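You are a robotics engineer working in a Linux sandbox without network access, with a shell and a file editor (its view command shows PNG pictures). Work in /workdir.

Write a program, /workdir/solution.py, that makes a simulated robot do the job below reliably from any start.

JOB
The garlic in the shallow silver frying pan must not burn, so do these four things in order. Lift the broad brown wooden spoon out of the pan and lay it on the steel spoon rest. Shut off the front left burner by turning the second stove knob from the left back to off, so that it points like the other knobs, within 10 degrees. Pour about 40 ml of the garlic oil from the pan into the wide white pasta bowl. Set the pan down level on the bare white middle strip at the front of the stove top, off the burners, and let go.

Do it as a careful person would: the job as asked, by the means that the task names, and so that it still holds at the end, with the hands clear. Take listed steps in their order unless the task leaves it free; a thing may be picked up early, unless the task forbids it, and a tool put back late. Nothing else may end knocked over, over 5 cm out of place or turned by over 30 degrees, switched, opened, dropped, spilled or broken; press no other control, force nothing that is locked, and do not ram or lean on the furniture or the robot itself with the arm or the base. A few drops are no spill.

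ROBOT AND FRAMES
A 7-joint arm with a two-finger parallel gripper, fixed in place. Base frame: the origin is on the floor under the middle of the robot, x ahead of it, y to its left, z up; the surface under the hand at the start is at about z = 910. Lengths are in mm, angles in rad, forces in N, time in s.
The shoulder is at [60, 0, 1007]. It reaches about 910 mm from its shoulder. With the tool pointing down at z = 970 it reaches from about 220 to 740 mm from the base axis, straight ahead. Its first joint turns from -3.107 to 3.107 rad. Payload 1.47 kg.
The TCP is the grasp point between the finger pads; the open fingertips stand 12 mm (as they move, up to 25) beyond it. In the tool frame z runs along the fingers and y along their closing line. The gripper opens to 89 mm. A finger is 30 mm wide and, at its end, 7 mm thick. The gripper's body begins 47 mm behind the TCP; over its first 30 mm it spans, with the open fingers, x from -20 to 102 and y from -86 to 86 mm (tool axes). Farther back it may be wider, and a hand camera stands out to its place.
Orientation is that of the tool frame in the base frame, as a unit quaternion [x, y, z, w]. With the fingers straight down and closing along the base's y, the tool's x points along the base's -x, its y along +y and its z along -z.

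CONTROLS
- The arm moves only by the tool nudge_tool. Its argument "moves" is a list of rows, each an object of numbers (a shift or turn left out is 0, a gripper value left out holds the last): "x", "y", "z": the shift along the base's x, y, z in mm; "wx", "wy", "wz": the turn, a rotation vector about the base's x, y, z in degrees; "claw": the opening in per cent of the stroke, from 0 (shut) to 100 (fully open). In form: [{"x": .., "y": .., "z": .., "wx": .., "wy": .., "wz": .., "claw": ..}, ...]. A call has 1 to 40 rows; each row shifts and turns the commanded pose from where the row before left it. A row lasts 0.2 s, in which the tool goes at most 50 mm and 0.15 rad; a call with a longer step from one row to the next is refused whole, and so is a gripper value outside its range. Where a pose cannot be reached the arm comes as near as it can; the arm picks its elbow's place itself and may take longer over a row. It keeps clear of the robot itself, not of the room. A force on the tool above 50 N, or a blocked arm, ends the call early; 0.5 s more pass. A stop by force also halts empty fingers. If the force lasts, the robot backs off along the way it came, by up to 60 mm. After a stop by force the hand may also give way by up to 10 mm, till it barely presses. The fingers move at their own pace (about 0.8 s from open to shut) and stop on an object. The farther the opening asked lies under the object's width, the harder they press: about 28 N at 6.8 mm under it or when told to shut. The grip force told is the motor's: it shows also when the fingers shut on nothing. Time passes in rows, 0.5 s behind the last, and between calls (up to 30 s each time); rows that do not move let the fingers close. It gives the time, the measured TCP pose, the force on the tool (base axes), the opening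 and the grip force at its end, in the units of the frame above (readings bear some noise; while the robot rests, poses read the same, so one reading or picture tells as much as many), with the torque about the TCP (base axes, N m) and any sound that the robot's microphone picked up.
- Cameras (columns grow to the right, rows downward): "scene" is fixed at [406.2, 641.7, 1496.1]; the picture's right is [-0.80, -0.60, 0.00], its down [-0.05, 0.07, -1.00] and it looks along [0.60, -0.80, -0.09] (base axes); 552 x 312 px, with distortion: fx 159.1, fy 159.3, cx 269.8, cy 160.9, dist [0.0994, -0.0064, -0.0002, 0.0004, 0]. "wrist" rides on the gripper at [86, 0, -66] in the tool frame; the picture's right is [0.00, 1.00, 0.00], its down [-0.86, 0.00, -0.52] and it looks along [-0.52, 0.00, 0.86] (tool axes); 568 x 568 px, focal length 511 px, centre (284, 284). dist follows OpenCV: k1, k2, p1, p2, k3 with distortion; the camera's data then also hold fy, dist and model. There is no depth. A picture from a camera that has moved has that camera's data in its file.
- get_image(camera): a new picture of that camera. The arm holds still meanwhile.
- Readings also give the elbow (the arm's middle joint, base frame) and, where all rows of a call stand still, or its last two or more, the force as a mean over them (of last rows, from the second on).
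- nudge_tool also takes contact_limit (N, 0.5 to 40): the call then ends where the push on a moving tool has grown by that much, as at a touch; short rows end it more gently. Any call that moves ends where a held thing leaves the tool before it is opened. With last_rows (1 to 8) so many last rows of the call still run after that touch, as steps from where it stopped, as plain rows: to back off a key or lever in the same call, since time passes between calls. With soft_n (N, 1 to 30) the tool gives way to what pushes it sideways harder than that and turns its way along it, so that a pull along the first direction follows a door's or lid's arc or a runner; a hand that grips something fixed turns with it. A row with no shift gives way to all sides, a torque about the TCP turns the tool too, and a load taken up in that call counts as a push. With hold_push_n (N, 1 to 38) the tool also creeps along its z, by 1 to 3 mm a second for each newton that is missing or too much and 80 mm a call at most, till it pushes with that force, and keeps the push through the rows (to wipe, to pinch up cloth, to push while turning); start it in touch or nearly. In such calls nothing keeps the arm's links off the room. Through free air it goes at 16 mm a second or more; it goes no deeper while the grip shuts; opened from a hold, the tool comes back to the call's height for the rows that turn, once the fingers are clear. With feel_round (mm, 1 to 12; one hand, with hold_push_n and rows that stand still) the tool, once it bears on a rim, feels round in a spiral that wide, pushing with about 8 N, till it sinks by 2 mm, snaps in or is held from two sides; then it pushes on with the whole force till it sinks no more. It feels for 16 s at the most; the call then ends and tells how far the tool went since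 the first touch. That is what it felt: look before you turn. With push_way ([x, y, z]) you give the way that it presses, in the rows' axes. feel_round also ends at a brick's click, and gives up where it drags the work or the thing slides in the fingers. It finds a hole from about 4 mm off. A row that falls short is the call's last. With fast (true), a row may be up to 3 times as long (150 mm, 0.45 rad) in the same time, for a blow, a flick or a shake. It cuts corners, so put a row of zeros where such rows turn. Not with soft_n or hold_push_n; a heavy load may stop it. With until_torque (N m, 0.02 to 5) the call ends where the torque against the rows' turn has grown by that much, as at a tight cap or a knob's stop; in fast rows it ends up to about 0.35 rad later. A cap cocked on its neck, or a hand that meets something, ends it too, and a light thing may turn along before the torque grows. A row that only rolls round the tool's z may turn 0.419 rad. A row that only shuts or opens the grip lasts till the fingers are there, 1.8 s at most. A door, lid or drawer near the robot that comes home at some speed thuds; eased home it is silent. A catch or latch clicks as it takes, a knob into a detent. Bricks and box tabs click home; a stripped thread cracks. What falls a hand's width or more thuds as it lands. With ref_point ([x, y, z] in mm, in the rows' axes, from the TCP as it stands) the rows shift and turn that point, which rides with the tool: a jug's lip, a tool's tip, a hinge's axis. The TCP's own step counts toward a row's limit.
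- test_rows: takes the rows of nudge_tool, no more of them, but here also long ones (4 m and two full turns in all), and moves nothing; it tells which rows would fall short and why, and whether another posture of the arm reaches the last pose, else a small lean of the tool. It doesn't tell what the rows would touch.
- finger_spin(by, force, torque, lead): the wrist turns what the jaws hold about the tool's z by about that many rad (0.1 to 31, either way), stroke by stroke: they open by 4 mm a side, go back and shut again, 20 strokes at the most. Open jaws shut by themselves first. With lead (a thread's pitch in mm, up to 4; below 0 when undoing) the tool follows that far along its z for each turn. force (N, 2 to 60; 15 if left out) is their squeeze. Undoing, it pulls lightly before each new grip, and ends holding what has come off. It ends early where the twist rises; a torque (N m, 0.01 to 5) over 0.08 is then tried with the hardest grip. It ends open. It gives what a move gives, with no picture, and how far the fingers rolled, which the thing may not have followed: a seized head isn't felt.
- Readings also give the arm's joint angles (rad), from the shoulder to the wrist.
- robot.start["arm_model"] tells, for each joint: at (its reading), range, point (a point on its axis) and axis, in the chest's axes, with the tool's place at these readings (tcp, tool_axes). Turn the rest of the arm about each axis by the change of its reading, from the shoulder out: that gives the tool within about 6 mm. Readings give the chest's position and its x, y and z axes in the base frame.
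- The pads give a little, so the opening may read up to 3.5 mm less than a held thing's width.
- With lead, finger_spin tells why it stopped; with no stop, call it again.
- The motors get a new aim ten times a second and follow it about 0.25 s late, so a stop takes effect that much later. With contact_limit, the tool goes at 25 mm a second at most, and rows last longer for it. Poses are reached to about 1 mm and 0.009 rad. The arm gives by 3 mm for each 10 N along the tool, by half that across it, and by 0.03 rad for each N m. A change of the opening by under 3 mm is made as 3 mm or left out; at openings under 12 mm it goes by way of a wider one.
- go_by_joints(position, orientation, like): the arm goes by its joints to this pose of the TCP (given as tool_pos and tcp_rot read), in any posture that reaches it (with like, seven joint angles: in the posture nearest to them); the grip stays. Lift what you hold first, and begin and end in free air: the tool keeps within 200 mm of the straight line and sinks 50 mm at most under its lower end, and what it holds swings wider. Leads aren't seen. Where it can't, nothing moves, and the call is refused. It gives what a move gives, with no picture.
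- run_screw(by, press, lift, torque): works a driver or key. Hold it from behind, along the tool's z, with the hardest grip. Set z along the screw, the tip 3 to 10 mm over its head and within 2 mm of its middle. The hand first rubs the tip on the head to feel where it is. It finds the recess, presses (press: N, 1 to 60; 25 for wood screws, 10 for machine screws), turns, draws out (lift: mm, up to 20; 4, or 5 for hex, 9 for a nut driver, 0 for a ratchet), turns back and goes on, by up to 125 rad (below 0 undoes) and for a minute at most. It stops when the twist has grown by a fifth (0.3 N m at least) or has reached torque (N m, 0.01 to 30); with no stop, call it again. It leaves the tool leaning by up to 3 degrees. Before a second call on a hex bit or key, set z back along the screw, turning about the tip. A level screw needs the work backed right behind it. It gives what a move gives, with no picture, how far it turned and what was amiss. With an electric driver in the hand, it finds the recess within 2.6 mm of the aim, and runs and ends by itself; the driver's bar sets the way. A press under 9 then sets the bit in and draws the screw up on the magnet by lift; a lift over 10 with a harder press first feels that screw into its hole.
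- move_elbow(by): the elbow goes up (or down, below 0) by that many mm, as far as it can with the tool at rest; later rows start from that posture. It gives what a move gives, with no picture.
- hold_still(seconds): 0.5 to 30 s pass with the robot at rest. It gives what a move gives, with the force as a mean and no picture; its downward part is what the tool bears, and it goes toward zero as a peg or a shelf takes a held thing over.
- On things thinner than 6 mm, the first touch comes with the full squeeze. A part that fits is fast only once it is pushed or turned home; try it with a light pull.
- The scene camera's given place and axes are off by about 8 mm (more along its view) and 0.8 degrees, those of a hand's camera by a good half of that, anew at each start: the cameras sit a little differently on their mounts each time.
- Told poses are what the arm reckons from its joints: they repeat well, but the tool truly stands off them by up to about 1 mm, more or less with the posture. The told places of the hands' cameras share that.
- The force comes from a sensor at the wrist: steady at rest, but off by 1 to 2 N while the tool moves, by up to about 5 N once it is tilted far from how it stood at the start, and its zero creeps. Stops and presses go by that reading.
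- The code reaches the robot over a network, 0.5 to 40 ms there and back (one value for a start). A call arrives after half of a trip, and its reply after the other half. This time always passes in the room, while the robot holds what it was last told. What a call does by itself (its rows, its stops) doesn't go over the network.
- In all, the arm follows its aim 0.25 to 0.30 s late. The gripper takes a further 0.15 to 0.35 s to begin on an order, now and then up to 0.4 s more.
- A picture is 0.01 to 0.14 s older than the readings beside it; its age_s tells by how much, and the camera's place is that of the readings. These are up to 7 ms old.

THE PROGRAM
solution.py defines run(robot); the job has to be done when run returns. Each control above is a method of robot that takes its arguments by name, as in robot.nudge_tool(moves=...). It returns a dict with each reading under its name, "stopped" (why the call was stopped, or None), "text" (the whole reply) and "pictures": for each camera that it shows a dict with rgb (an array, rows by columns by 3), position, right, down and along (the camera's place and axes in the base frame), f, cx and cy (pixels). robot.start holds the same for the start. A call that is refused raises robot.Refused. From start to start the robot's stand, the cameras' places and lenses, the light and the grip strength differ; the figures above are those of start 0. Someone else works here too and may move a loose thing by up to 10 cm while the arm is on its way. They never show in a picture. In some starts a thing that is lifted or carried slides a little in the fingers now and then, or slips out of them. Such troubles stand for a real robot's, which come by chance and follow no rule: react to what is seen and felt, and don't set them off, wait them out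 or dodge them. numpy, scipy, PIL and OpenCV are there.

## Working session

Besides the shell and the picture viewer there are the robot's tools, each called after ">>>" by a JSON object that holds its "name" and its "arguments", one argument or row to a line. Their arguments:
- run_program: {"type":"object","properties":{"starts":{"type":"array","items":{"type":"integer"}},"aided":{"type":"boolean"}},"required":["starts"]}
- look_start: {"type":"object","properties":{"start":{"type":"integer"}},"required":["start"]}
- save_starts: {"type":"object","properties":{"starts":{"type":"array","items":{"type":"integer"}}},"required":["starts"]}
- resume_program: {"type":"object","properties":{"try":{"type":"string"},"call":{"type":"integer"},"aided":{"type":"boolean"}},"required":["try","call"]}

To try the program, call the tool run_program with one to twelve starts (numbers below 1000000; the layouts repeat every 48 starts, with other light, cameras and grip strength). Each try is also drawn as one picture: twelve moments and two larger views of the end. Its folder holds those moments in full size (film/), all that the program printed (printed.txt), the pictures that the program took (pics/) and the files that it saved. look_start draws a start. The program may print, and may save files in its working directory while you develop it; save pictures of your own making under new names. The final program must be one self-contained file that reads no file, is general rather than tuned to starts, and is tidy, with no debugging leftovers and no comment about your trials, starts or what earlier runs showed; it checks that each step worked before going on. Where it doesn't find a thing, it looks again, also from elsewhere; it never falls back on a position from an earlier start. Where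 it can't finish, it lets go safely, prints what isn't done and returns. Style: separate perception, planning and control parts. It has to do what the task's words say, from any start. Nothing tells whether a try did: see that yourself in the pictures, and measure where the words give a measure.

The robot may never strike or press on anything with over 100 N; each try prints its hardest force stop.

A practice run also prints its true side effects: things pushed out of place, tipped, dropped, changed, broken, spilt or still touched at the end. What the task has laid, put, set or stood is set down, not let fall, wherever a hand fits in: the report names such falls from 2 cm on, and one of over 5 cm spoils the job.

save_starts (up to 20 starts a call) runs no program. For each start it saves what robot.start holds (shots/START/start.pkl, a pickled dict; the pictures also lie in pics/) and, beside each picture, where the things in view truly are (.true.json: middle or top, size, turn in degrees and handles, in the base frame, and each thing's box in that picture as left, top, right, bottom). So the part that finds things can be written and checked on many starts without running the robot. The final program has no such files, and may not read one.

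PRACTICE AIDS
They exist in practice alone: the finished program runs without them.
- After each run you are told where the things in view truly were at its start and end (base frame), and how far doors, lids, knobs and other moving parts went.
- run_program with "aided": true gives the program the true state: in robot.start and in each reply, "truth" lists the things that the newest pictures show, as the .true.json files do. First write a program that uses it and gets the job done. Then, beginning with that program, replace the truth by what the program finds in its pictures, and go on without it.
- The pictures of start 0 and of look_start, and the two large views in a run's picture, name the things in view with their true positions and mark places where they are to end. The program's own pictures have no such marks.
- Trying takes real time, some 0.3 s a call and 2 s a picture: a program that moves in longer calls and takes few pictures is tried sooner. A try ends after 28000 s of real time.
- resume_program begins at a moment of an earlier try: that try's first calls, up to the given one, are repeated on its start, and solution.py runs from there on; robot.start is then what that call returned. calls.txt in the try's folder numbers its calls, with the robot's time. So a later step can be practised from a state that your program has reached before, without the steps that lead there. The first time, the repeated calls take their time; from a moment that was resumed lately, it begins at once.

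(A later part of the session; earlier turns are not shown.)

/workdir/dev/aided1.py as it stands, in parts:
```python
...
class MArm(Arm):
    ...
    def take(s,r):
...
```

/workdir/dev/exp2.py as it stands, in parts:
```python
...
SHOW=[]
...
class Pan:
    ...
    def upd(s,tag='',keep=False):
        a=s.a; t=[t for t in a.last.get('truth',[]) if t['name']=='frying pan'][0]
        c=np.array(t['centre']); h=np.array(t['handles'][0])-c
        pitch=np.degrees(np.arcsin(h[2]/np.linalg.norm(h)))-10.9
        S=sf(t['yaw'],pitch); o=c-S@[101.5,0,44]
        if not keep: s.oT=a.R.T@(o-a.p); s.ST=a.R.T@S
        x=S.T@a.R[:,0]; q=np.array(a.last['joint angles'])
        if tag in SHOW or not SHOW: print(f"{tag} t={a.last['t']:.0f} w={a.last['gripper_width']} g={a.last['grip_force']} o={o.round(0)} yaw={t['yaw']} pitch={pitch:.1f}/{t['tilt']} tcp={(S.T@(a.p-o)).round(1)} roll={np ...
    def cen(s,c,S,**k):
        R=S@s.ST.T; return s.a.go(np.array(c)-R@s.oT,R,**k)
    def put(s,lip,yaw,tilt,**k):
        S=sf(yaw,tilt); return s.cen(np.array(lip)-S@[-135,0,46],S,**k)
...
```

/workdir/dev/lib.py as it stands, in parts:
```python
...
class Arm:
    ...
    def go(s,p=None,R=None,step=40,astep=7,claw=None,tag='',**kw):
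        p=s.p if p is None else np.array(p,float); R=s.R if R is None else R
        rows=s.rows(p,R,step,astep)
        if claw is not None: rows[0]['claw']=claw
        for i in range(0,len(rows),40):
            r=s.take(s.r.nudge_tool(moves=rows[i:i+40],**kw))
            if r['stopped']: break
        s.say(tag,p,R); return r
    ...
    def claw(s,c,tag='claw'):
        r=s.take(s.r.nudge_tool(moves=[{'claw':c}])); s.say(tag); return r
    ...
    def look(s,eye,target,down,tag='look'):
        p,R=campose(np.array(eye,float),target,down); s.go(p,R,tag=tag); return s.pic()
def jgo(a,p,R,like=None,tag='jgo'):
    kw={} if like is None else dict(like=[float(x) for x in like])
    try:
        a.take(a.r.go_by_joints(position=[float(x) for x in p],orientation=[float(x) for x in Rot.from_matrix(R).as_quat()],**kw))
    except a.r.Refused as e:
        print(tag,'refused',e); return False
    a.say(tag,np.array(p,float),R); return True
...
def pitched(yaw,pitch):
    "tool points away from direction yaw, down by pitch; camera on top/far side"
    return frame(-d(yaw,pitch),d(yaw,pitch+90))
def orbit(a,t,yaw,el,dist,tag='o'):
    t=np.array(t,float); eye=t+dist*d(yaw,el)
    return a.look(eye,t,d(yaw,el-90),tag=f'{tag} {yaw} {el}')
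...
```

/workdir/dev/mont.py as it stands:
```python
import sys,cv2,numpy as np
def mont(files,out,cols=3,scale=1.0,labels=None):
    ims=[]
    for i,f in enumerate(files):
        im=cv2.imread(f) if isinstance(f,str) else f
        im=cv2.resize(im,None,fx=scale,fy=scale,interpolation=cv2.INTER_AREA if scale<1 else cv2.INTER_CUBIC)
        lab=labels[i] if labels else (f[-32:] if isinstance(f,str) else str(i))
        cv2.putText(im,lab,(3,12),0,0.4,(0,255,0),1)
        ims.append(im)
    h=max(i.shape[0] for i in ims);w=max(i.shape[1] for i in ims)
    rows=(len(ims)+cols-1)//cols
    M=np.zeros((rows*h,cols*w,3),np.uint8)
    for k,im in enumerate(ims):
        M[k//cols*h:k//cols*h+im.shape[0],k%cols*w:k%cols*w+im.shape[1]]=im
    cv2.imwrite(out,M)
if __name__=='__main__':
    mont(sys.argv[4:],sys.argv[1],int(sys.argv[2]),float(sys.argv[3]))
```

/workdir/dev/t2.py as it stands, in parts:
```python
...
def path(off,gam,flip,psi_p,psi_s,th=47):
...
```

>>> {"name": "run_program", "arguments": {
  "starts": [1,2,4,5,6,7,8,9,10,11],
  "aided": true
}}

```text
start 1: the program ran to its end; ended at 111 s after 53 calls; force stops 0; side effects: none; picture: runs/031_start1/film.png
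truly, at the start (base frame, mm): wooden spoon middle [369.0, -552.0, 985.0], turned 147.0 degrees; spoon rest middle [252.0, -811.0, 930.0], turned -91.0 degrees; front left burner knob middle [485.0, -403.0, 838.0], turned to 90.0 degrees (shut 0.0, open 165.0); frying pan middle [408.0, -529.0, 978.0], turned 152.0 degrees; pasta bowl middle [62.0, -569.0, 956.0], turned 180.0 degrees; stove middle strip top [281.0, -535.0, 914.0], turned 180.0 degrees
truly, at the end (base frame, mm): wooden spoon middle [249.0, -789.0, 944.0], turned 89.0 degrees; spoon rest middle [252.0, -811.0, 930.0], turned -91.0 degrees; frying pan middle [232.0, -409.0, 958.0], turned 118.0 degrees; pasta bowl middle [53.0, -571.0, 956.0], turned 178.0 degrees; front right burner knob middle [81.0, -403.0, 838.0], turned to 0.0 degrees (shut 0.0, open 165.0); back right burner knob middle [-19.0, -403.0, 838.0], turned to 0.0 degrees (shut 0.0, open 165.0); burner grate middle [60.0, -572.0, 922.0], turned -179.0 degrees; back left burner knob middle [585.0, -403.0, 838.0], turned to 0.0 degrees (shut 0.0, open 165.0); burner grate middle [500.0, -573.0, 922.0], turned 180.0 degrees
truly, parts that move: front left burner knob turns from 0 (shut) to 165 (open) degrees: 90 at the start, -0 to 90.3 on the way, -0 at the end; oven knob turns from 0 (shut) to 265 (open) degrees: 0 at the start, 0 to 0 on the way, 0 at the end; front right burner knob turns from 0 (shut) to 165 (open) degrees: 0 at the start, 0 to 0 on the way, 0 at the end; back right burner knob turns from 0 (shut) to 165 (open) degrees: 0 at the start, 0 to 0 on the way, 0 at the end; back left burner knob turns from 0 (shut) to 165 (open) degrees: 0 at the start, 0 to 0 on the way, 0 at the end; oven door turns from 0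 (shut) to 88 (open) degrees: -0 at the start, -0 to -0 on the way, -0 at the end
spoon w 21.5 g 28.1
spoon [ 249. -689.  944.] 89.0 4
knob -0.0 t 45.1
lift t=64 w=36.8 g=27.6 o=[ 498. -581.  962.] yaw=151.0 pitch=-3.3/4 tcp=[213.2  -7.2  65.5] roll=30.9 cl=89 j3=0.32 
pour t=86 w=35.7 g=25.3 o=[  35. -445. 1067.] yaw=102.0 pitch=39.6/39 tcp=[213.7  -7.2  64.8] roll=30.0 cl=89 j3=0.45 
[49 down] t=100 MOVED pasta bowl by [-6. -2.  0.] yaw 0.0 tcp dist 312->297

start 2: the program ran to its end; ended at 108 s after 55 calls; force stops 0; side effects: none; picture: runs/031_start2/film.png
truly, at the start (base frame, mm): wooden spoon middle [419.0, -452.0, 985.0], turned 147.0 degrees; spoon rest middle [302.0, -711.0, 930.0], turned -91.0 degrees; front left burner knob middle [535.0, -303.0, 838.0], turned to 90.0 degrees (shut 0.0, open 165.0); frying pan middle [458.0, -429.0, 978.0], turned 152.0 degrees; pasta bowl middle [112.0, -469.0, 956.0], turned 180.0 degrees; stove middle strip top [331.0, -435.0, 914.0], turned 180.0 degrees; burner grate middle [112.0, -472.0, 922.0], turned 180.0 degrees; hood light knob middle [100.0, -421.0, 1655.0], turned to 90.0 degrees (shut 0.0, open 90.0); front right burner knob middle [131.0, -303.0, 838.0], turned to 0.0 degrees (shut 0.0, open 165.0); back right burner knob middle [31.0, -303.0, 838.0], turned to 0.0 degrees (shut 0.0, open 165.0)
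truly, at the end (base frame, mm): wooden spoon middle [298.0, -690.0, 944.0], turned 89.0 degrees; spoon rest middle [302.0, -711.0, 930.0], turned -91.0 degrees; front left burner knob middle [535.0, -303.0, 838.0], turned to -0.0 degrees (shut 0.0, open 165.0); frying pan middle [285.0, -308.0, 958.0], turned 119.0 degrees; pasta bowl middle [106.0, -471.0, 956.0], turned 177.0 degrees; stove middle strip top [331.0, -435.0, 914.0], turned 180.0 degrees; front right burner knob middle [131.0, -303.0, 838.0], turned to 0.0 degrees (shut 0.0, open 165.0); back right burner knob middle [31.0, -303.0, 838.0], turned to 0.0 degrees (shut 0.0, open 165.0); burner grate middle [112.0, -472.0, 922.0], turned -180.0 degrees; back left burner knob middle [635.0, -303.0, 838.0], turned to 0.0 degrees (shut 0.0, open 165.0); burner grate middle [551.0, -472.0, 922.0], turned 179.0 degrees
truly, parts that move: front left burner knob turns from 0 (shut) to 165 (open) degrees: 90 at the start, -0 to 90 on the way, -0 at the end; hood light knob turns from 0 (shut) to 90 (open) degrees: 90 at the start, 90 to 90 on the way, 90 at the end; front right burner knob turns from 0 (shut) to 165 (open) degrees: 0 at the start, 0 to 0 on the way, 0 at the end; back right burner knob turns from 0 (shut) to 165 (open) degrees: 0 at the start, 0 to 0 on the way, 0 at the end; oven knob turns from 0 (shut) to 265 (open) degrees: 0 at the start, 0 to 0 on the way, 0 at the end; back left burner knob turns from 0 (shut) to 165 (open) degrees: 0 at the start, 0 to 0 on the way, 0 at the end; oven door turns from 0 (shut) to 88 (open) degrees: -0 at the start, -0 to -0 on the way, -0 at the end
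spoon w 21.7 g 20.0
[13 carry spoon] t=18 SLIDE wooden spoon [-5.  1.  6.] w=21.7 g=19.4
spoon [ 248. -690.  944.] 89.0 4
knob -0.0 t 43.6
lift t=61 w=39.2 g=19.7 o=[ 548. -477.  953.] yaw=152.0 pitch=-0.7/2 tcp=[214.4  -6.9  63.8] roll=32.8 cl=90 j3=0.16 
[40 pour] t=73 SLIDE frying pan [-2. -4. -1.] w=41.6 g=20.2
[41 pour] t=75 SLIDE frying pan [ 2. -7. -1.] w=43.8 g=19.6
[42 pour] t=79 SLIDE frying pan [3. 3. 1.] w=41.6 g=20.1
pour t=82 w=41.6 g=19.8 o=[  87. -338. 1054.] yaw=102.0 pitch=42.7/42 tcp=[221.2  -2.3  65.5] roll=34.5 cl=84 j3=-0.01 
[50 down] t=97 SLIDE frying pan [ 4. -1. -6.] w=41.6 g=19.3
[56 release] t=104 MOVED frying pan by [-4.  0. -6.] yaw -2.0 tcp dist 124->124

start 4: the program ran to its end; ended at 106 s after 54 calls; force stops 0; side effects: none; picture: runs/031_start4/film.png
truly, at the start (base frame, mm): wooden spoon middle [419.0, -502.0, 985.0], turned 147.0 degrees; spoon rest middle [302.0, -761.0, 930.0], turned -91.0 degrees; front left burner knob middle [535.0, -353.0, 838.0], turned to 90.0 degrees (shut 0.0, open 165.0); frying pan middle [458.0, -479.0, 978.0], turned 152.0 degrees; pasta bowl middle [112.0, -519.0, 956.0], turned 180.0 degrees; stove middle strip top [331.0, -485.0, 914.0], turned 180.0 degrees; burner grate middle [112.0, -523.0, 922.0], turned 180.0 degrees; front right burner knob middle [131.0, -353.0, 838.0], turned to 0.0 degrees (shut 0.0, open 165.0); oven knob middle [333.0, -353.0, 838.0], turned to 0.0 degrees (shut 0.0, open 265.0); back right burner knob middle [31.0, -353.0, 838.0], turned to 0.0 degrees (shut 0.0, open 165.0); stock pot lid middle [112.0, -749.0, 1094.0], turned -90.0 degrees
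truly, at the end (base frame, mm): wooden spoon middle [298.0, -740.0, 944.0], turned 89.0 degrees; spoon rest middle [302.0, -761.0, 930.0], turned -91.0 degrees; front left burner knob middle [535.0, -353.0, 838.0], turned to -0.0 degrees (shut 0.0, open 165.0); frying pan middle [283.0, -361.0, 958.0], turned 118.0 degrees; pasta bowl middle [102.0, -521.0, 956.0], turned 178.0 degrees; front right burner knob middle [131.0, -353.0, 838.0], turned to 0.0 degrees (shut 0.0, open 165.0); back right burner knob middle [31.0, -353.0, 838.0], turned to 0.0 degrees (shut 0.0, open 165.0); burner grate middle [110.0, -522.0, 922.0], turned -179.0 degrees; back left burner knob middle [635.0, -353.0, 838.0], turned to 0.0 degrees (shut 0.0, open 165.0); burner grate middle [550.0, -523.0, 922.0], turned 180.0 degrees
truly, parts that move: front left burner knob turns from 0 (shut) to 165 (open) degrees: 90 at the start, -0 to 90 on the way, -0 at the end; front right burner knob turns from 0 (shut) to 165 (open) degrees: 0 at the start, 0 to 0 on the way, 0 at the end; oven knob turns from 0 (shut) to 265 (open) degrees: 0 at the start, 0 to 0 on the way, 0 at the end; back right burner knob turns from 0 (shut) to 165 (open) degrees: 0 at the start, 0 to 0 on the way, 0 at the end; back left burner knob turns from 0 (shut) to 165 (open) degrees: 0 at the start, 0 to 0 on the way, 0 at the end; oven door turns from 0 (shut) to 88 (open) degrees: -0 at the start, -0 to -0 on the way, -0 at the end; hood light knob turns from 0 (shut) to 90 (open) degrees: 90 at the start, 90 to 90 on the way, 90 at the end
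spoon w 21.8 g 21.9
spoon [ 248. -690.  944.] 89.0 4
knob -0.0 t 42.6
lift t=61 w=38.1 g=21.3 o=[ 547. -530.  956.] yaw=151.0 pitch=-1.5/3 tcp=[213.8  -6.4  64.7] roll=31.8 cl=89 j3=0.07 
pour t=82 w=37.7 g=21.5 o=[  84. -391. 1064.] yaw=102.0 pitch=41.0/41 tcp=[212.9  -7.   65.3] roll=31.7 cl=89 j3=-0.05 
[49 down] t=95 MOVED pasta bowl by [-7. -2.  0.] yaw -1.0 tcp dist 313->296
[50 down] t=96 SLIDE frying pan [ 3.  2. -3.] w=38.1 g=21.6
[52 down] t=99 SLIDE frying pan [-3. -3.  2.] w=37.7 g=21.7

start 5: the program ran to its end; ended at 110 s after 57 calls; force stops 0; side effects: frying pan is still touched; picture: runs/031_start5/film.png
truly, at the start (base frame, mm): wooden spoon middle [369.0, -452.0, 985.0], turned 147.0 degrees; spoon rest middle [252.0, -711.0, 930.0], turned -91.0 degrees; front left burner knob middle [485.0, -303.0, 838.0], turned to 90.0 degrees (shut 0.0, open 165.0); frying pan middle [408.0, -429.0, 978.0], turned 152.0 degrees; pasta bowl middle [62.0, -469.0, 956.0], turned 180.0 degrees; stove middle strip top [281.0, -435.0, 914.0], turned 180.0 degrees; burner grate middle [62.0, -473.0, 922.0], turned 180.0 degrees; stock pot lid middle [62.0, -699.0, 1094.0], turned -90.0 degrees; back right burner knob middle [-19.0, -303.0, 838.0], turned to 0.0 degrees (shut 0.0, open 165.0); front right burner knob middle [81.0, -303.0, 838.0], turned to 0.0 degrees (shut 0.0, open 165.0)
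truly, at the end (base frame, mm): wooden spoon middle [249.0, -702.0, 944.0], turned 89.0 degrees; spoon rest middle [253.0, -724.0, 930.0], turned -91.0 degrees; front left burner knob middle [485.0, -303.0, 838.0], turned to -0.0 degrees (shut 0.0, open 165.0); frying pan middle [242.0, -303.0, 958.0], turned 108.0 degrees; pasta bowl middle [54.0, -468.0, 956.0], turned 179.0 degrees; stove middle strip top [281.0, -435.0, 914.0], turned 180.0 degrees; front right burner knob middle [81.0, -303.0, 838.0], turned to 0.0 degrees (shut 0.0, open 165.0); back right burner knob middle [-19.0, -303.0, 838.0], turned to 0.0 degrees (shut 0.0, open 165.0); burner grate middle [59.0, -471.0, 922.0], turned -178.0 degrees; back left burner knob middle [585.0, -303.0, 838.0], turned to 0.0 degrees (shut 0.0, open 165.0); burner grate middle [500.0, -473.0, 922.0], turned 180.0 degrees
truly, parts that move: front left burner knob turns from 0 (shut) to 165 (open) degrees: 90 at the start, -0 to 90 on the way, -0 at the end; back right burner knob turns from 0 (shut) to 165 (open) degrees: 0 at the start, 0 to 0 on the way, 0 at the end; front right burner knob turns from 0 (shut) to 165 (open) degrees: 0 at the start, 0 to 0 on the way, 0 at the end; oven knob turns from 0 (shut) to 265 (open) degrees: 0 at the start, 0 to 0 on the way, 0 at the end; back left burner knob turns from 0 (shut) to 165 (open) degrees: 0 at the start, 0 to 0 on the way, 0 at the end; oven door turns from 0 (shut) to 88 (open) degrees: -0 at the start, -0 to -0 on the way, -0 at the end
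spoon w 21.6 g 19.9
[14 carry spoon] t=20 SLIDE wooden spoon [-9. -1.  6.] w=21.6 g=19.8
[14 carry spoon] t=20 MOVED spoon rest by [  1. -10.   0.] yaw 0.0 tcp dist 292->173
spoon [ 249. -702.  944.] 89.0 4
knob -0.0 t 44.1
lift t=61 w=38.4 g=20.0 o=[ 497. -480.  954.] yaw=151.0 pitch=-1.4/3 tcp=[213.7  -6.3  64.7] roll=32.2 cl=88 j3=0.26 
[42 pour] t=78 SLIDE frying pan [ 4. -4.  1.] w=37.9 g=20.1
pour t=82 w=37.9 g=20.3 o=[  36. -346. 1060.] yaw=101.0 pitch=40.3/40 tcp=[219.7  -5.5  65.2] roll=31.7 cl=87 j3=-0.06 
[49 down] t=95 SLIDE frying pan [-0. -5. -4.] w=40.0 g=20.4
[49 down] t=95 MOVED pasta bowl by [-4. -1.  0.] yaw -1.0 tcp dist 315->298
[56 down] t=104 SLIDE frying pan [2. 4. 0.] w=37.9 g=19.9
[60 release] t=110 MOVED frying pan by [7. 7. 0.] yaw -11.0 tcp dist 122->157

start 6: the program ran to its end; ended at 111 s after 53 calls; force stops 0; side effects: none; picture: runs/031_start6/film.png
truly, at the start (base frame, mm): wooden spoon middle [369.0, -552.0, 985.0], turned 147.0 degrees; spoon rest middle [252.0, -811.0, 930.0], turned -91.0 degrees; front left burner knob middle [485.0, -403.0, 838.0], turned to 90.0 degrees (shut 0.0, open 165.0); frying pan middle [408.0, -529.0, 978.0], turned 152.0 degrees; pasta bowl middle [62.0, -569.0, 956.0], turned 180.0 degrees; stove middle strip top [281.0, -535.0, 914.0], turned 180.0 degrees
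truly, at the end (base frame, mm): wooden spoon middle [248.0, -790.0, 944.0], turned 89.0 degrees; spoon rest middle [252.0, -811.0, 930.0], turned -91.0 degrees; frying pan middle [231.0, -408.0, 958.0], turned 119.0 degrees; pasta bowl middle [54.0, -571.0, 956.0], turned 179.0 degrees; front right burner knob middle [81.0, -403.0, 838.0], turned to 0.0 degrees (shut 0.0, open 165.0); back right burner knob middle [-19.0, -403.0, 838.0], turned to 0.0 degrees (shut 0.0, open 165.0); burner grate middle [60.0, -572.0, 922.0], turned -179.0 degrees; back left burner knob middle [585.0, -403.0, 838.0], turned to 0.0 degrees (shut 0.0, open 165.0); burner grate middle [500.0, -573.0, 922.0], turned 180.0 degrees
truly, parts that move: front left burner knob turns from 0 (shut) to 165 (open) degrees: 90 at the start, -0 to 90 on the way, 0 at the end; oven knob turns from 0 (shut) to 265 (open) degrees: 0 at the start, 0 to 0 on the way, 0 at the end; front right burner knob turns from 0 (shut) to 165 (open) degrees: 0 at the start, 0 to 0 on the way, 0 at the end; back right burner knob turns from 0 (shut) to 165 (open) degrees: 0 at the start, 0 to 0 on the way, 0 at the end; back left burner knob turns from 0 (shut) to 165 (open) degrees: 0 at the start, 0 to 0 on the way, 0 at the end; oven door turns from 0 (shut) to 88 (open) degrees: -0 at the start, -0 to -0 on the way, -0 at the end
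spoon w 21.6 g 27.4
spoon [ 248. -690.  944.] 89.0 4
knob -0.0 t 45.3
lift t=64 w=36.7 g=27.9 o=[ 498. -580.  963.] yaw=151.0 pitch=-3.3/4 tcp=[214.   -6.7  64.5] roll=30.6 cl=89 j3=0.31 
pour t=85 w=35.3 g=24.5 o=[  35. -445. 1065.] yaw=102.0 pitch=39.9/39 tcp=[214.2  -6.7  65.3] roll=29.8 cl=89 j3=0.45 
[49 down] t=100 MOVED pasta bowl by [-5. -2.  0.] yaw -1.0 tcp dist 311->295
[50 down] t=102 SLIDE frying pan [ 5.  3. -4.] w=35.3 g=23.5
[51 down] t=103 SLIDE frying pan [-3. -2.  3.] w=35.3 g=24.2

start 7: the program ran to its end; ended at 113 s after 59 calls; force stops 0; side effects: frying pan is still touched; picture: runs/031_start7/film.png
truly, at the start (base frame, mm): wooden spoon middle [419.0, -452.0, 985.0], turned 147.0 degrees; spoon rest middle [302.0, -711.0, 930.0], turned -91.0 degrees; front left burner knob middle [535.0, -303.0, 838.0], turned to 90.0 degrees (shut 0.0, open 165.0); frying pan middle [458.0, -429.0, 978.0], turned 152.0 degrees; pasta bowl middle [112.0, -469.0, 956.0], turned 180.0 degrees; stove middle strip top [331.0, -435.0, 914.0], turned 180.0 degrees
truly, at the end (base frame, mm): wooden spoon middle [299.0, -689.0, 944.0], turned 89.0 degrees; spoon rest middle [302.0, -711.0, 930.0], turned -91.0 degrees; front left burner knob middle [535.0, -303.0, 838.0], turned to -0.0 degrees (shut 0.0, open 165.0); frying pan middle [293.0, -303.0, 958.0], turned 105.0 degrees; pasta bowl middle [99.0, -470.0, 956.0], turned -179.0 degrees; stove middle strip top [331.0, -435.0, 914.0], turned 180.0 degrees; front right burner knob middle [131.0, -303.0, 838.0], turned to 0.0 degrees (shut 0.0, open 165.0); back right burner knob middle [31.0, -303.0, 838.0], turned to 0.0 degrees (shut 0.0, open 165.0); burner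 grate middle [108.0, -470.0, 922.0], turned -178.0 degrees; back left burner knob middle [635.0, -303.0, 838.0], turned to 0.0 degrees (shut 0.0, open 165.0); burner grate middle [551.0, -472.0, 922.0], turned 180.0 degrees
truly, parts that move: front left burner knob turns from 0 (shut) to 165 (open) degrees: 90 at the start, -0 to 90 on the way, -0 at the end; oven knob turns from 0 (shut) to 265 (open) degrees: 0 at the start, 0 to 0 on the way, 0 at the end; front right burner knob turns from 0 (shut) to 165 (open) degrees: 0 at the start, 0 to 0 on the way, 0 at the end; back left burner knob turns from 0 (shut) to 165 (open) degrees: 0 at the start, 0 to 0 on the way, 0 at the end; oven door turns from 0 (shut) to 88 (open) degrees: -0 at the start, -0 to -0 on the way, -0 at the end; hood light knob turns from 0 (shut) to 90 (open) degrees: 90 at the start, 90 to 90 on the way, 90 at the end; back right burner knob turns from 0 (shut) to 165 (open) degrees: 0 at the start, 0 to 0 on the way, 0 at the end
spoon w 21.6 g 27.5
spoon [ 249. -689.  944.] 89.0 4
knob -0.0 t 44.9
lift t=62 w=36.4 g=28.0 o=[ 547. -481.  960.] yaw=151.0 pitch=-2.9/4 tcp=[213.7  -7.3  65. ] roll=30.7 cl=90 j3=0.14 
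[42 pour] t=79 SLIDE frying pan [5. 6. 2.] w=32.0 g=27.4
pour t=82 w=32.0 g=28.2 o=[  83. -354. 1070.] yaw=100.0 pitch=37.3/37 tcp=[215.6  -5.8  65.9] roll=26.5 cl=74 j3=-0.02 
[49 down] t=96 MOVED pasta bowl by [-8. -3.  0.] yaw 360.0 tcp dist 313->297
[55 down] t=104 SLIDE frying pan [ 3.  2. -3.] w=31.2 g=28.7
[58 down] t=107 SLIDE frying pan [2. 4. 1.] w=29.2 g=28.3
[62 release] t=114 MOVED frying pan by [8. 7. 0.] yaw -15.0 tcp dist 117->153

start 8: the program ran to its end; ended at 13 s after 8 calls; force stops 0; side effects: wooden spoon was let fall 4 cm into its place; picture: runs/031_start8/film.png
truly, at the start (base frame, mm): wooden spoon middle [469.0, -502.0, 985.0], turned 147.0 degrees; spoon rest middle [352.0, -761.0, 930.0], turned -91.0 degrees; front left burner knob middle [585.0, -353.0, 838.0], turned to 90.0 degrees (shut 0.0, open 165.0); frying pan middle [508.0, -479.0, 978.0], turned 152.0 degrees; pasta bowl middle [162.0, -519.0, 956.0], turned 180.0 degrees; stove middle strip top [381.0, -485.0, 914.0], turned 180.0 degrees; burner grate middle [162.0, -522.0, 922.0], turned 180.0 degrees; front right burner knob middle [181.0, -353.0, 838.0], turned to 0.0 degrees (shut 0.0, open 165.0); back right burner knob middle [81.0, -353.0, 838.0], turned to 0.0 degrees (shut 0.0, open 165.0); stock pot lid middle [162.0, -749.0, 1094.0], turned -90.0 degrees; oven knob middle [383.0, -353.0, 838.0], turned to 0.0 degrees (shut 0.0, open 265.0); stock pot middle [162.0, -749.0, 1003.0], turned -90.0 degrees
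truly, at the end (base frame, mm): wooden spoon middle [479.0, -500.0, 982.0], turned 159.0 degrees; spoon rest middle [352.0, -761.0, 930.0], turned -91.0 degrees; front left burner knob middle [585.0, -353.0, 838.0], turned to 90.0 degrees (shut 0.0, open 165.0); frying pan middle [508.0, -479.0, 978.0], turned 152.0 degrees; pasta bowl middle [162.0, -519.0, 956.0], turned 180.0 degrees; stove middle strip top [381.0, -485.0, 914.0], turned 180.0 degrees; oven knob middle [383.0, -353.0, 838.0], turned to 0.0 degrees (shut 0.0, open 265.0); burner grate middle [162.0, -522.0, 922.0], turned 180.0 degrees; burner grate middle [600.0, -522.0, 922.0], turned 180.0 degrees; front right burner knob middle [181.0, -353.0, 838.0], turned to 0.0 degrees (shut 0.0, open 165.0); stock pot lid middle [162.0, -749.0, 1094.0], turned -90.0 degrees; stock pot middle [162.0, -749.0, 1003.0], turned -90.0 degrees; saucepan middle [525.0, -734.0, 993.0], turned 155.0 degrees; back right burner knob middle [81.0, -353.0, 838.0], turned to 0.0 degrees (shut 0.0, open 165.0); back left burner knob middle [685.0, -353.0, 838.0], turned to 0.0 degrees (shut 0.0, open 165.0); cast iron griddle middle [652.0, -749.0, 1027.0], turned 30.0 degrees
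truly, parts that move: front left burner knob turns from 0 (shut) to 165 (open) degrees: 90 at the start, 90 to 90 on the way, 90 at the end; front right burner knob turns from 0 (shut) to 165 (open) degrees: 0 at the start, 0 to 0 on the way, 0 at the end; back right burner knob turns from 0 (shut) to 165 (open) degrees: 0 at the start, 0 to 0 on the way, 0 at the end; oven knob turns from 0 (shut) to 265 (open) degrees: 0 at the start, 0 to 0 on the way, 0 at the end; back left burner knob turns from 0 (shut) to 165 (open) degrees: 0 at the start, 0 to 0 on the way, 0 at the end
spoon w 21.7 g 20.8
[10 spoon] STOP stopped in row 5: the held thing left the tool; the commanded pose is now the measured one
[10 spoon] t=13 SLIDE wooden spoon [-22.  -7.  64.] w=0.0 g=15.6
LOST

start 9: the program ran to its end; ended at 115 s after 59 calls; force stops 0; side effects: frying pan is still touched; picture: runs/031_start9/film.png
truly, at the start (base frame, mm): wooden spoon middle [419.0, -502.0, 985.0], turned 147.0 degrees; spoon rest middle [302.0, -761.0, 930.0], turned -91.0 degrees; front left burner knob middle [535.0, -353.0, 838.0], turned to 90.0 degrees (shut 0.0, open 165.0); frying pan middle [458.0, -479.0, 978.0], turned 152.0 degrees; pasta bowl middle [112.0, -519.0, 956.0], turned 180.0 degrees; stove middle strip top [331.0, -485.0, 914.0], turned 180.0 degrees
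truly, at the end (base frame, mm): wooden spoon middle [298.0, -739.0, 944.0], turned 89.0 degrees; spoon rest middle [302.0, -761.0, 930.0], turned -91.0 degrees; frying pan middle [293.0, -351.0, 958.0], turned 107.0 degrees; pasta bowl middle [100.0, -520.0, 956.0], turned 180.0 degrees; front right burner knob middle [131.0, -353.0, 838.0], turned to 0.0 degrees (shut 0.0, open 165.0); back right burner knob middle [31.0, -353.0, 838.0], turned to 0.0 degrees (shut 0.0, open 165.0); burner grate middle [109.0, -521.0, 922.0], turned -178.0 degrees; back left burner knob middle [635.0, -353.0, 838.0], turned to 0.0 degrees (shut 0.0, open 165.0); burner grate middle [550.0, -522.0, 922.0], turned 180.0 degrees
truly, parts that move: front left burner knob turns from 0 (shut) to 165 (open) degrees: 90 at the start, -0 to 90 on the way, -0 at the end; oven knob turns from 0 (shut) to 265 (open) degrees: 0 at the start, 0 to 0 on the way, 0 at the end; front right burner knob turns from 0 (shut) to 165 (open) degrees: 0 at the start, 0 to 0 on the way, 0 at the end; back right burner knob turns from 0 (shut) to 165 (open) degrees: 0 at the start, 0 to 0 on the way, 0 at the end; back left burner knob turns from 0 (shut) to 165 (open) degrees: 0 at the start, 0 to 0 on the way, 0 at the end; oven door turns from 0 (shut) to 88 (open) degrees: -0 at the start, -0 to -0 on the way, -0 at the end
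spoon w 21.8 g 28.6
spoon [ 248. -689.  944.] 89.0 4
knob -0.0 t 43.3
lift t=60 w=36.7 g=27.2 o=[ 547. -530.  961.] yaw=151.0 pitch=-2.5/4 tcp=[214.   -6.1  63.9] roll=30.8 cl=89 j3=0.07 
pour t=81 w=35.4 g=23.2 o=[  84. -394. 1064.] yaw=102.0 pitch=39.6/39 tcp=[214.3  -7.2  65.5] roll=29.1 cl=89 j3=-0.06 
[49 down] t=95 MOVED pasta bowl by [-7. -2.  0.] yaw 360.0 tcp dist 313->296
[50 down] t=96 SLIDE frying pan [ 6.  5. -5.] w=35.4 g=23.3
[53 down] t=100 SLIDE frying pan [-2. -2.  3.] w=34.3 g=26.8
[57 down] t=105 SLIDE frying pan [ 3.  4. -1.] w=32.6 g=23.3
[62 release] t=115 MOVED frying pan by [8. 7. 1.] yaw -13.0 tcp dist 115->152

start 10: the program ran to its end; ended at 105 s after 55 calls; force stops 0; side effects: none; picture: runs/031_start10/film.png
truly, at the start (base frame, mm): wooden spoon middle [369.0, -452.0, 985.0], turned 147.0 degrees; spoon rest middle [252.0, -711.0, 930.0], turned -91.0 degrees; front left burner knob middle [485.0, -303.0, 838.0], turned to 90.0 degrees (shut 0.0, open 165.0); frying pan middle [408.0, -429.0, 978.0], turned 152.0 degrees; pasta bowl middle [62.0, -469.0, 956.0], turned 180.0 degrees; stove middle strip top [281.0, -435.0, 914.0], turned 180.0 degrees; burner grate middle [62.0, -473.0, 922.0], turned 180.0 degrees; hood light knob middle [50.0, -421.0, 1655.0], turned to 90.0 degrees (shut 0.0, open 90.0); stock pot lid middle [62.0, -699.0, 1094.0], turned -90.0 degrees; back right burner knob middle [-19.0, -303.0, 838.0], turned to 0.0 degrees (shut 0.0, open 165.0); front right burner knob middle [81.0, -303.0, 838.0], turned to 0.0 degrees (shut 0.0, open 165.0)
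truly, at the end (base frame, mm): wooden spoon middle [248.0, -689.0, 944.0], turned 89.0 degrees; spoon rest middle [252.0, -711.0, 930.0], turned -91.0 degrees; front left burner knob middle [485.0, -303.0, 838.0], turned to -0.0 degrees (shut 0.0, open 165.0); frying pan middle [233.0, -309.0, 958.0], turned 119.0 degrees; pasta bowl middle [52.0, -471.0, 956.0], turned 179.0 degrees; stove middle strip top [281.0, -435.0, 914.0], turned 180.0 degrees; front right burner knob middle [81.0, -303.0, 838.0], turned to 0.0 degrees (shut 0.0, open 165.0); back right burner knob middle [-19.0, -303.0, 838.0], turned to 0.0 degrees (shut 0.0, open 165.0); burner grate middle [60.0, -472.0, 922.0], turned -179.0 degrees; back left burner knob middle [585.0, -303.0, 838.0], turned to 0.0 degrees (shut 0.0, open 165.0); burner grate middle [500.0, -473.0, 922.0], turned 180.0 degrees
truly, parts that move: front left burner knob turns from 0 (shut) to 165 (open) degrees: 90 at the start, -0 to 90 on the way, -0 at the end; hood light knob turns from 0 (shut) to 90 (open) degrees: 90 at the start, 90 to 90 on the way, 90 at the end; back right burner knob turns from 0 (shut) to 165 (open) degrees: 0 at the start, 0 to 0 on the way, 0 at the end; front right burner knob turns from 0 (shut) to 165 (open) degrees: 0 at the start, 0 to 0 on the way, 0 at the end; oven knob turns from 0 (shut) to 265 (open) degrees: 0 at the start, 0 to 0 on the way, 0 at the end; back left burner knob turns from 0 (shut) to 165 (open) degrees: 0 at the start, 0 to 0 on the way, 0 at the end; oven door turns from 0 (shut) to 88 (open) degrees: -0 at the start, -0 to -0 on the way, -0 at the end
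spoon w 21.7 g 24.1
spoon [ 248. -689.  944.] 89.0 4
knob -0.0 t 41.1
lift t=57 w=37.2 g=24.5 o=[ 496. -480.  955.] yaw=151.0 pitch=-1.5/3 tcp=[213.5  -6.1  65.2] roll=31.2 cl=88 j3=0.24 
pour t=78 w=36.9 g=22.7 o=[  35. -341. 1064.] yaw=102.0 pitch=41.0/40 tcp=[213.3  -5.2  64.9] roll=31.1 cl=85 j3=-0.07 
[49 down] t=91 MOVED pasta bowl by [-7. -2.  0.] yaw 0.0 tcp dist 311->295
[50 down] t=93 SLIDE frying pan [ 3.  3. -4.] w=36.9 g=22.1

start 11: the program ran to its end; ended at 106 s after 52 calls; force stops 0; side effects: none; picture: runs/031_start11/film.png
truly, at the start (base frame, mm): wooden spoon middle [369.0, -552.0, 985.0], turned 147.0 degrees; spoon rest middle [252.0, -811.0, 930.0], turned -91.0 degrees; front left burner knob middle [485.0, -403.0, 838.0], turned to 90.0 degrees (shut 0.0, open 165.0); frying pan middle [408.0, -529.0, 978.0], turned 152.0 degrees; pasta bowl middle [62.0, -569.0, 956.0], turned 180.0 degrees; stove middle strip top [281.0, -535.0, 914.0], turned 180.0 degrees; oven knob middle [283.0, -403.0, 838.0], turned to 0.0 degrees (shut 0.0, open 265.0); burner grate middle [62.0, -573.0, 922.0], turned 180.0 degrees; front right burner knob middle [81.0, -403.0, 838.0], turned to 0.0 degrees (shut 0.0, open 165.0); burner grate middle [500.0, -573.0, 922.0], turned 180.0 degrees
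truly, at the end (base frame, mm): wooden spoon middle [247.0, -789.0, 944.0], turned 89.0 degrees; spoon rest middle [252.0, -811.0, 930.0], turned -91.0 degrees; front left burner knob middle [485.0, -403.0, 838.0], turned to -0.0 degrees (shut 0.0, open 165.0); frying pan middle [232.0, -409.0, 958.0], turned 118.0 degrees; pasta bowl middle [53.0, -571.0, 956.0], turned 179.0 degrees; stove middle strip top [281.0, -535.0, 914.0], turned 180.0 degrees; front right burner knob middle [81.0, -403.0, 838.0], turned to 0.0 degrees (shut 0.0, open 165.0); back right burner knob middle [-19.0, -403.0, 838.0], turned to 0.0 degrees (shut 0.0, open 165.0); burner grate middle [61.0, -572.0, 922.0], turned -180.0 degrees; back left burner knob middle [585.0, -403.0, 838.0], turned to 0.0 degrees (shut 0.0, open 165.0); burner grate middle [500.0, -573.0, 922.0], turned 180.0 degrees
truly, parts that move: front left burner knob turns from 0 (shut) to 165 (open) degrees: 90 at the start, -0 to 90.2 on the way, -0 at the end; oven knob turns from 0 (shut) to 265 (open) degrees: 0 at the start, 0 to 0 on the way, 0 at the end; front right burner knob turns from 0 (shut) to 165 (open) degrees: 0 at the start, 0 to 0 on the way, 0 at the end; back right burner knob turns from 0 (shut) to 165 (open) degrees: 0 at the start, 0 to 0 on the way, 0 at the end; back left burner knob turns from 0 (shut) to 165 (open) degrees: 0 at the start, 0 to 0 on the way, 0 at the end; oven door turns from 0 (shut) to 88 (open) degrees: -0 at the start, -0 to -0 on the way, -0 at the end; hood light knob turns from 0 (shut) to 90 (open) degrees: 90 at the start, 90 to 90 on the way, 90 at the end
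spoon w 21.7 g 28.1
spoon [ 247. -689.  944.] 89.0 4
knob -0.0 t 42.4
lift t=60 w=36.5 g=27.6 o=[ 498. -581.  962.] yaw=151.0 pitch=-3.3/4 tcp=[213.   -7.3  65. ] roll=30.4 cl=89 j3=0.32 
pour t=82 w=35.3 g=24.0 o=[  35. -445. 1066.] yaw=102.0 pitch=39.7/39 tcp=[213.2  -7.   65.5] roll=29.3 cl=89 j3=0.40 
[49 down] t=96 MOVED pasta bowl by [-7. -2.  0.] yaw -360.0 tcp dist 312->295
```

```bash
cd /workdir; cat > solution.py <<'EOF'
import sys; sys.path.insert(0,'/workdir/dev')
from lib import *
def run(robot):
    a=Arm(robot); a.say=lambda *k:None
    a.go(a.p+[0,0,150]); jgo(a,[330,-330,1180],pitched(100,70),like=[-1.1,-0.3,0,1.7,0,1.3,0.5]); a.claw(100)
    for t,yaw,el,dist in (([480,-470,925],110,80,330),([420,-440,925],150,50,250),([420,-430,925],100,40,250),([281,-420,930],90,88,400),([252,-830,930],95,45,450)):
        orbit(a,t,yaw,el,dist)
    a.go([400,-200,1150],pitched(90,40)); a.look([420,-130,945],[281,-420,945],[0,0,-1]); a.go(a.p+[0,0,120]);a.look([460,-160,990],[281,-420,945],[0,0,-1])
EOF
```

```text
(no output)
```

>>> {"name": "resume_program", "arguments": {
  "try": "030_start0",
  "call": 53,
  "aided": true
}}

```text
start 0: the program ran to its end; ended at 131 s after 19 calls; force stops 0; side effects: frying pan tipped; spilled 19 ml or g; pasta bowl was pushed out of place; frying pan is still touched; something was spilt; picture: runs/032_start0/film.png
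truly, at the start (base frame, mm): wooden spoon middle [369.0, -452.0, 985.0], turned 147.0 degrees; spoon rest middle [252.0, -711.0, 930.0], turned -91.0 degrees; front left burner knob middle [485.0, -303.0, 838.0], turned to 90.0 degrees (shut 0.0, open 165.0); frying pan middle [408.0, -429.0, 978.0], turned 152.0 degrees; pasta bowl middle [62.0, -469.0, 956.0], turned 180.0 degrees; stove middle strip top [281.0, -435.0, 914.0], turned 180.0 degrees; burner grate middle [62.0, -472.0, 922.0], turned 180.0 degrees; stock pot lid middle [62.0, -699.0, 1094.0], turned -90.0 degrees; stock pot middle [62.0, -699.0, 1003.0], turned -90.0 degrees; burner grate middle [62.0, -696.0, 922.0], turned 0.0 degrees; oven knob middle [283.0, -303.0, 838.0], turned to 0.0 degrees (shut 0.0, open 265.0); burner grate middle [500.0, -472.0, 922.0], turned -180.0 degrees
truly, at the end (base frame, mm): wooden spoon middle [248.0, -689.0, 944.0], turned 89.0 degrees; spoon rest middle [252.0, -711.0, 930.0], turned -91.0 degrees; frying pan middle [218.0, -179.0, 781.0], turned 9.0 degrees; pasta bowl middle [18.0, -424.0, 956.0], turned -119.0 degrees; stove middle strip top [281.0, -435.0, 914.0], turned 180.0 degrees; oven knob middle [283.0, -303.0, 838.0], turned to 0.0 degrees (shut 0.0, open 265.0); back left burner knob middle [585.0, -303.0, 838.0], turned to 0.0 degrees (shut 0.0, open 165.0); burner grate middle [502.0, -472.0, 922.0], turned 179.0 degrees; burner grate middle [59.0, -471.0, 922.0], turned -178.0 degrees; oven door middle [283.0, -334.0, 515.0], turned to -0.0 degrees (shut 0.0, open 88.0)
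truly, parts that move: front left burner knob turns from 0 (shut) to 165 (open) degrees: 90 at the start, -0 to 90 on the way, -0 at the end; oven knob turns from 0 (shut) to 265 (open) degrees: 0 at the start, 0 to 0 on the way, 0 at the end; back left burner knob turns from 0 (shut) to 165 (open) degrees: 0 at the start, 0 to 0 on the way, 0 at the end; oven door turns from 0 (shut) to 88 (open) degrees: -0 at the start, -0 to -0 on the way, -0 at the end; hood light knob turns from 0 (shut) to 90 (open) degrees: 90 at the start, 90 to 90 on the way, 90 at the end
```

View /workdir/runs/032_start0/film.png

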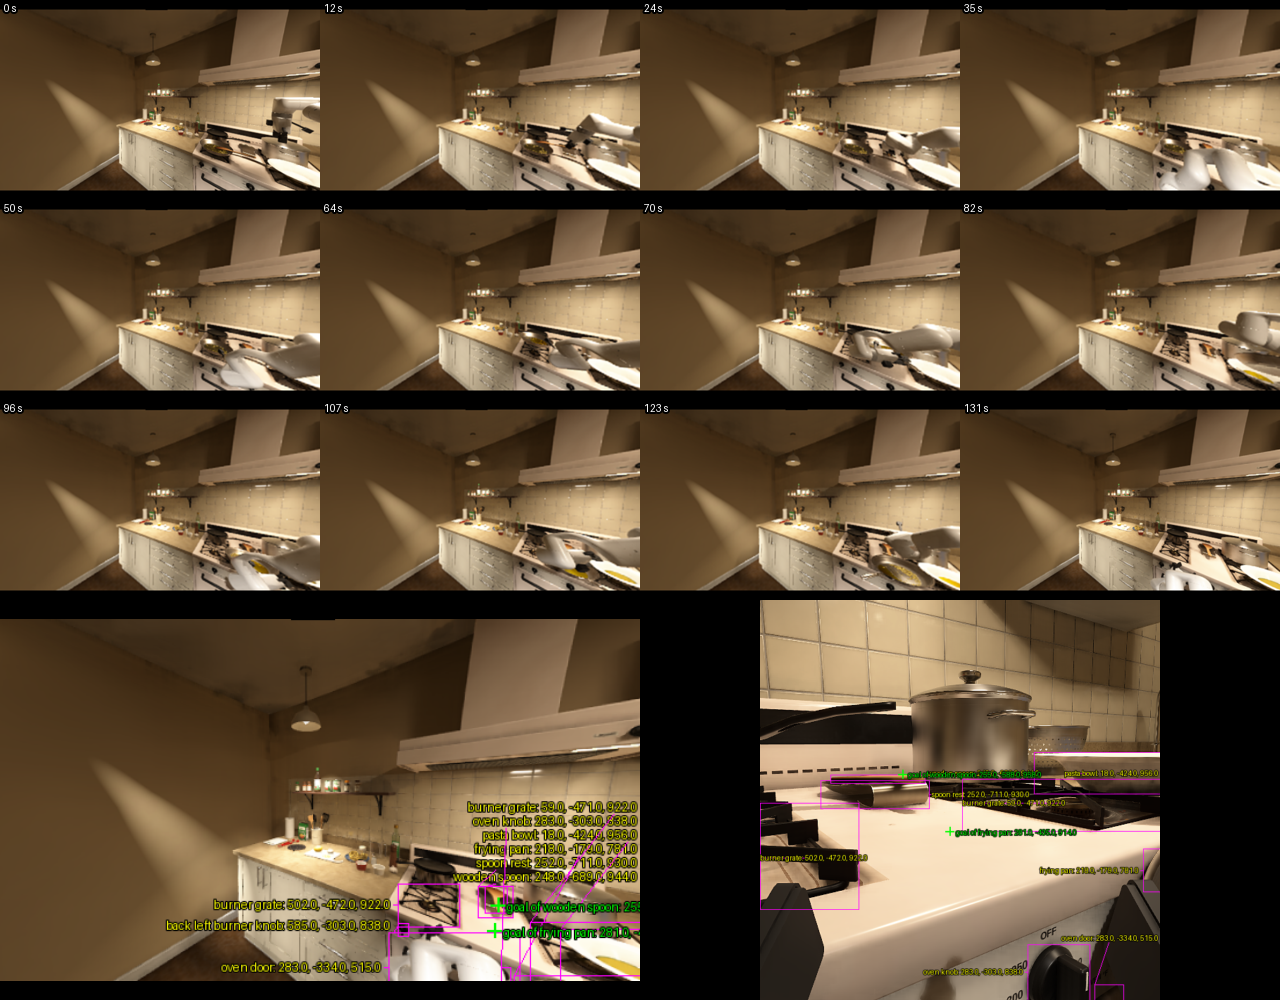

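```bash
cd /workdir; tail -n 20 runs/032_start0/calls.txt | tr '\n' ';'; python3 dev/mont.py /tmp/m.png 3 0.8 $(ls runs/032_start0/pics/*wrist.png | tail -n 7 | head -n 6)
```

```text
53 105.8 s nudge_tool;54 107.2 s nudge_tool;55 109.7 s go_by_joints;56 111.1 s nudge_tool;57 112.4 s nudge_tool;58 112.4 s get_image;59 115.4 s nudge_tool;60 115.4 s get_image;61 117.6 s nudge_tool;62 117.6 s get_image;63 120.4 s nudge_tool;64 120.4 s get_image;65 123.2 s nudge_tool;66 123.2 s get_image;67 125.8 s nudge_tool;68 128.2 s nudge_tool;69 128.2 s get_image;70 129.6 s nudge_tool;71 130.9 s nudge_tool;72 130.9 s get_image;
```

View /tmp/m.png

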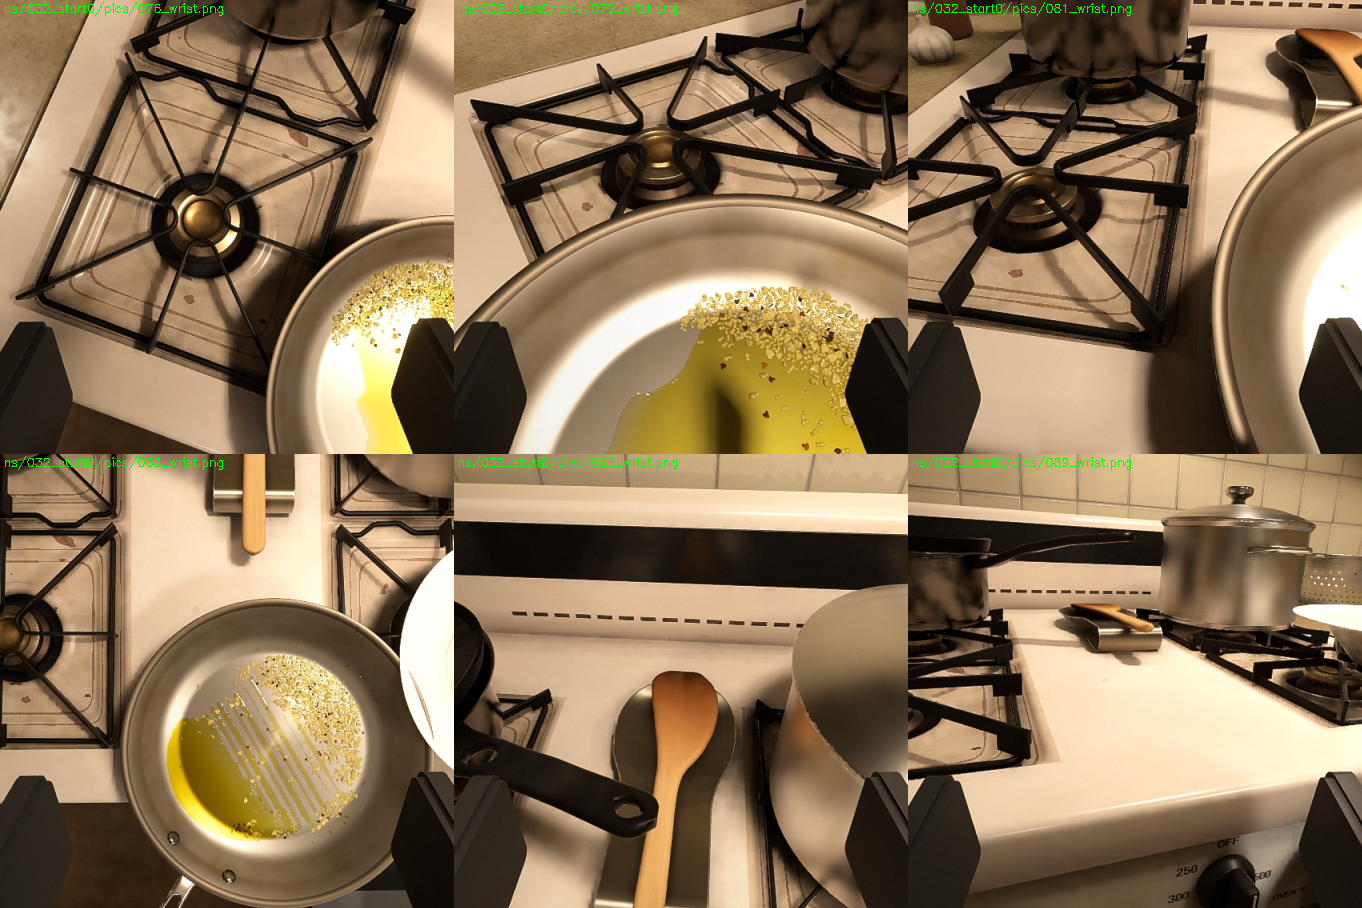

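```bash
cd /workdir; sed -n 30,44p runs/030_start0/calls.txt | tr '\n' ';'; cat > dev/exp3.py <<'EOF'
from exp2 import *
def tilt_to(a,P,lip,psi,b,tag):
    for k in range(3):
        P.put(lip,psi,b-(1.5 if k==0 else 0),step=8,astep=1.5 if k==0 else 0.5); P.upd('')
def sm(a):
    r=a.take(a.r.nudge_tool(moves=[{'x':0}]*2)); F=np.array(r['mean force']); return np.array(r['moment'])+0.135*np.cross(a.R[:,2],F)
def pour(robot,bs,spill=True):
    SHOW.append('x'); a=Arm(robot); P=Pan(a); P.upd(); L=np.array([61.5,-469,0]); ps=102
    def look():
        P.cen([347,-459,985],sf(125),step=12,astep=2); P.upd(); a.take(robot.hold_still(seconds=2)); a.pic(); 
    if bs: look()
    for b in bs:
        P.cen([300,-430,1020],sf(110),step=15,astep=3)
        P.put(L+[60,0,1040]-25*d(ps),ps,18,step=15,astep=3); P.put(L+[0,0,1005],ps,28,step=8,astep=1.5); P.upd()
        tilt_to(a,P,L+[0,0,1000],ps,b,''); M0=sm(a); print('dM',[round(float((sm(a)-M0)@d(ps-90)),3) for _ in range(6)]); P.upd('x')
        P.put(L+[0,0,1015],ps,25,step=10,astep=2); P.put(L+[60,0,1040]-25*d(ps),ps,18,step=15,astep=3); P.cen([300,-430,1020],sf(110),step=15,astep=3); look()
    if spill:
        for b in (25,45,55,62,68,72,72): P.put([330,-480,980],100,b,step=8,astep=1.5); P.upd()
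        a.take(robot.hold_still(seconds=8)); P.upd('x')
EOF
cat > solution.py <<'EOF'
import sys; sys.path.insert(0,'/workdir/dev')
from exp3 import *
def run(robot): pour(robot,[])
EOF
```

```text
30 53.4 s nudge_tool;31 56.0 s nudge_tool;32 57.3 s nudge_tool;33 59.0 s nudge_tool;34 60.7 s nudge_tool;35 63.9 s nudge_tool;36 69.7 s nudge_tool;37 73.4 s nudge_tool;38 75.9 s nudge_tool;39 78.4 s nudge_tool;40 81.9 s hold_still;41 84.4 s nudge_tool;42 86.8 s nudge_tool;43 90.3 s nudge_tool;44 92.3 s nudge_tool;
```

>>> {"name": "resume_program", "arguments": {
  "try": "030_start0",
  "call": 36,
  "aided": true
}}

```text
start 0: the program ran to its end; ended at 99 s after 8 calls; force stops 0; side effects: frying pan tipped; spilled 77 ml or g; frying pan is still touched; something was spilt; picture: runs/033_start0/film.png
truly, at the start (base frame, mm): wooden spoon middle [369.0, -452.0, 985.0], turned 147.0 degrees; spoon rest middle [252.0, -711.0, 930.0], turned -91.0 degrees; front left burner knob middle [485.0, -303.0, 838.0], turned to 90.0 degrees (shut 0.0, open 165.0); frying pan middle [408.0, -429.0, 978.0], turned 152.0 degrees; pasta bowl middle [62.0, -469.0, 956.0], turned 180.0 degrees; stove middle strip top [281.0, -435.0, 914.0], turned 180.0 degrees; burner grate middle [62.0, -472.0, 922.0], turned 180.0 degrees; stock pot lid middle [62.0, -699.0, 1094.0], turned -90.0 degrees; stock pot middle [62.0, -699.0, 1003.0], turned -90.0 degrees; burner grate middle [62.0, -696.0, 922.0], turned 0.0 degrees; oven knob middle [283.0, -303.0, 838.0], turned to 0.0 degrees (shut 0.0, open 265.0); burner grate middle [500.0, -472.0, 922.0], turned -180.0 degrees
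truly, at the end (base frame, mm): front left burner knob middle [485.0, -303.0, 838.0], turned to -0.0 degrees (shut 0.0, open 165.0); frying pan middle [314.0, -416.0, 1199.0], turned 95.0 degrees; pasta bowl middle [62.0, -469.0, 956.0], turned 180.0 degrees; stove middle strip top [281.0, -435.0, 914.0], turned 180.0 degrees; hood light knob middle [50.0, -421.0, 1655.0], turned to 90.0 degrees (shut 0.0, open 90.0); burner grate middle [500.0, -473.0, 922.0], turned -180.0 degrees
truly, parts that move: front left burner knob turns from 0 (shut) to 165 (open) degrees: 90 at the start, -0 to 90 on the way, -0 at the end; oven knob turns from 0 (shut) to 265 (open) degrees: 0 at the start, 0 to 0 on the way, 0 at the end; back left burner knob turns from 0 (shut) to 165 (open) degrees: 0 at the start, 0 to 0 on the way, 0 at the end; oven door turns from 0 (shut) to 88 (open) degrees: -0 at the start, -0 to -0 on the way, -0 at the end; hood light knob turns from 0 (shut) to 90 (open) degrees: 90 at the start, 90 to 90 on the way, 90 at the end
x t=99 w=10.4 g=27.9 o=[ 315. -431. 1089.] yaw=95.0 pitch=58.5/58 tcp=[223.7  -5.9  66.2] roll=-8.8 cl=84 j3=-0.56
```

```bash
cd /workdir; sed -i 's/pour(robot,\[\])/pour(robot,[34,35.5,37.5])/' solution.py
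```

```text
(no output)
```

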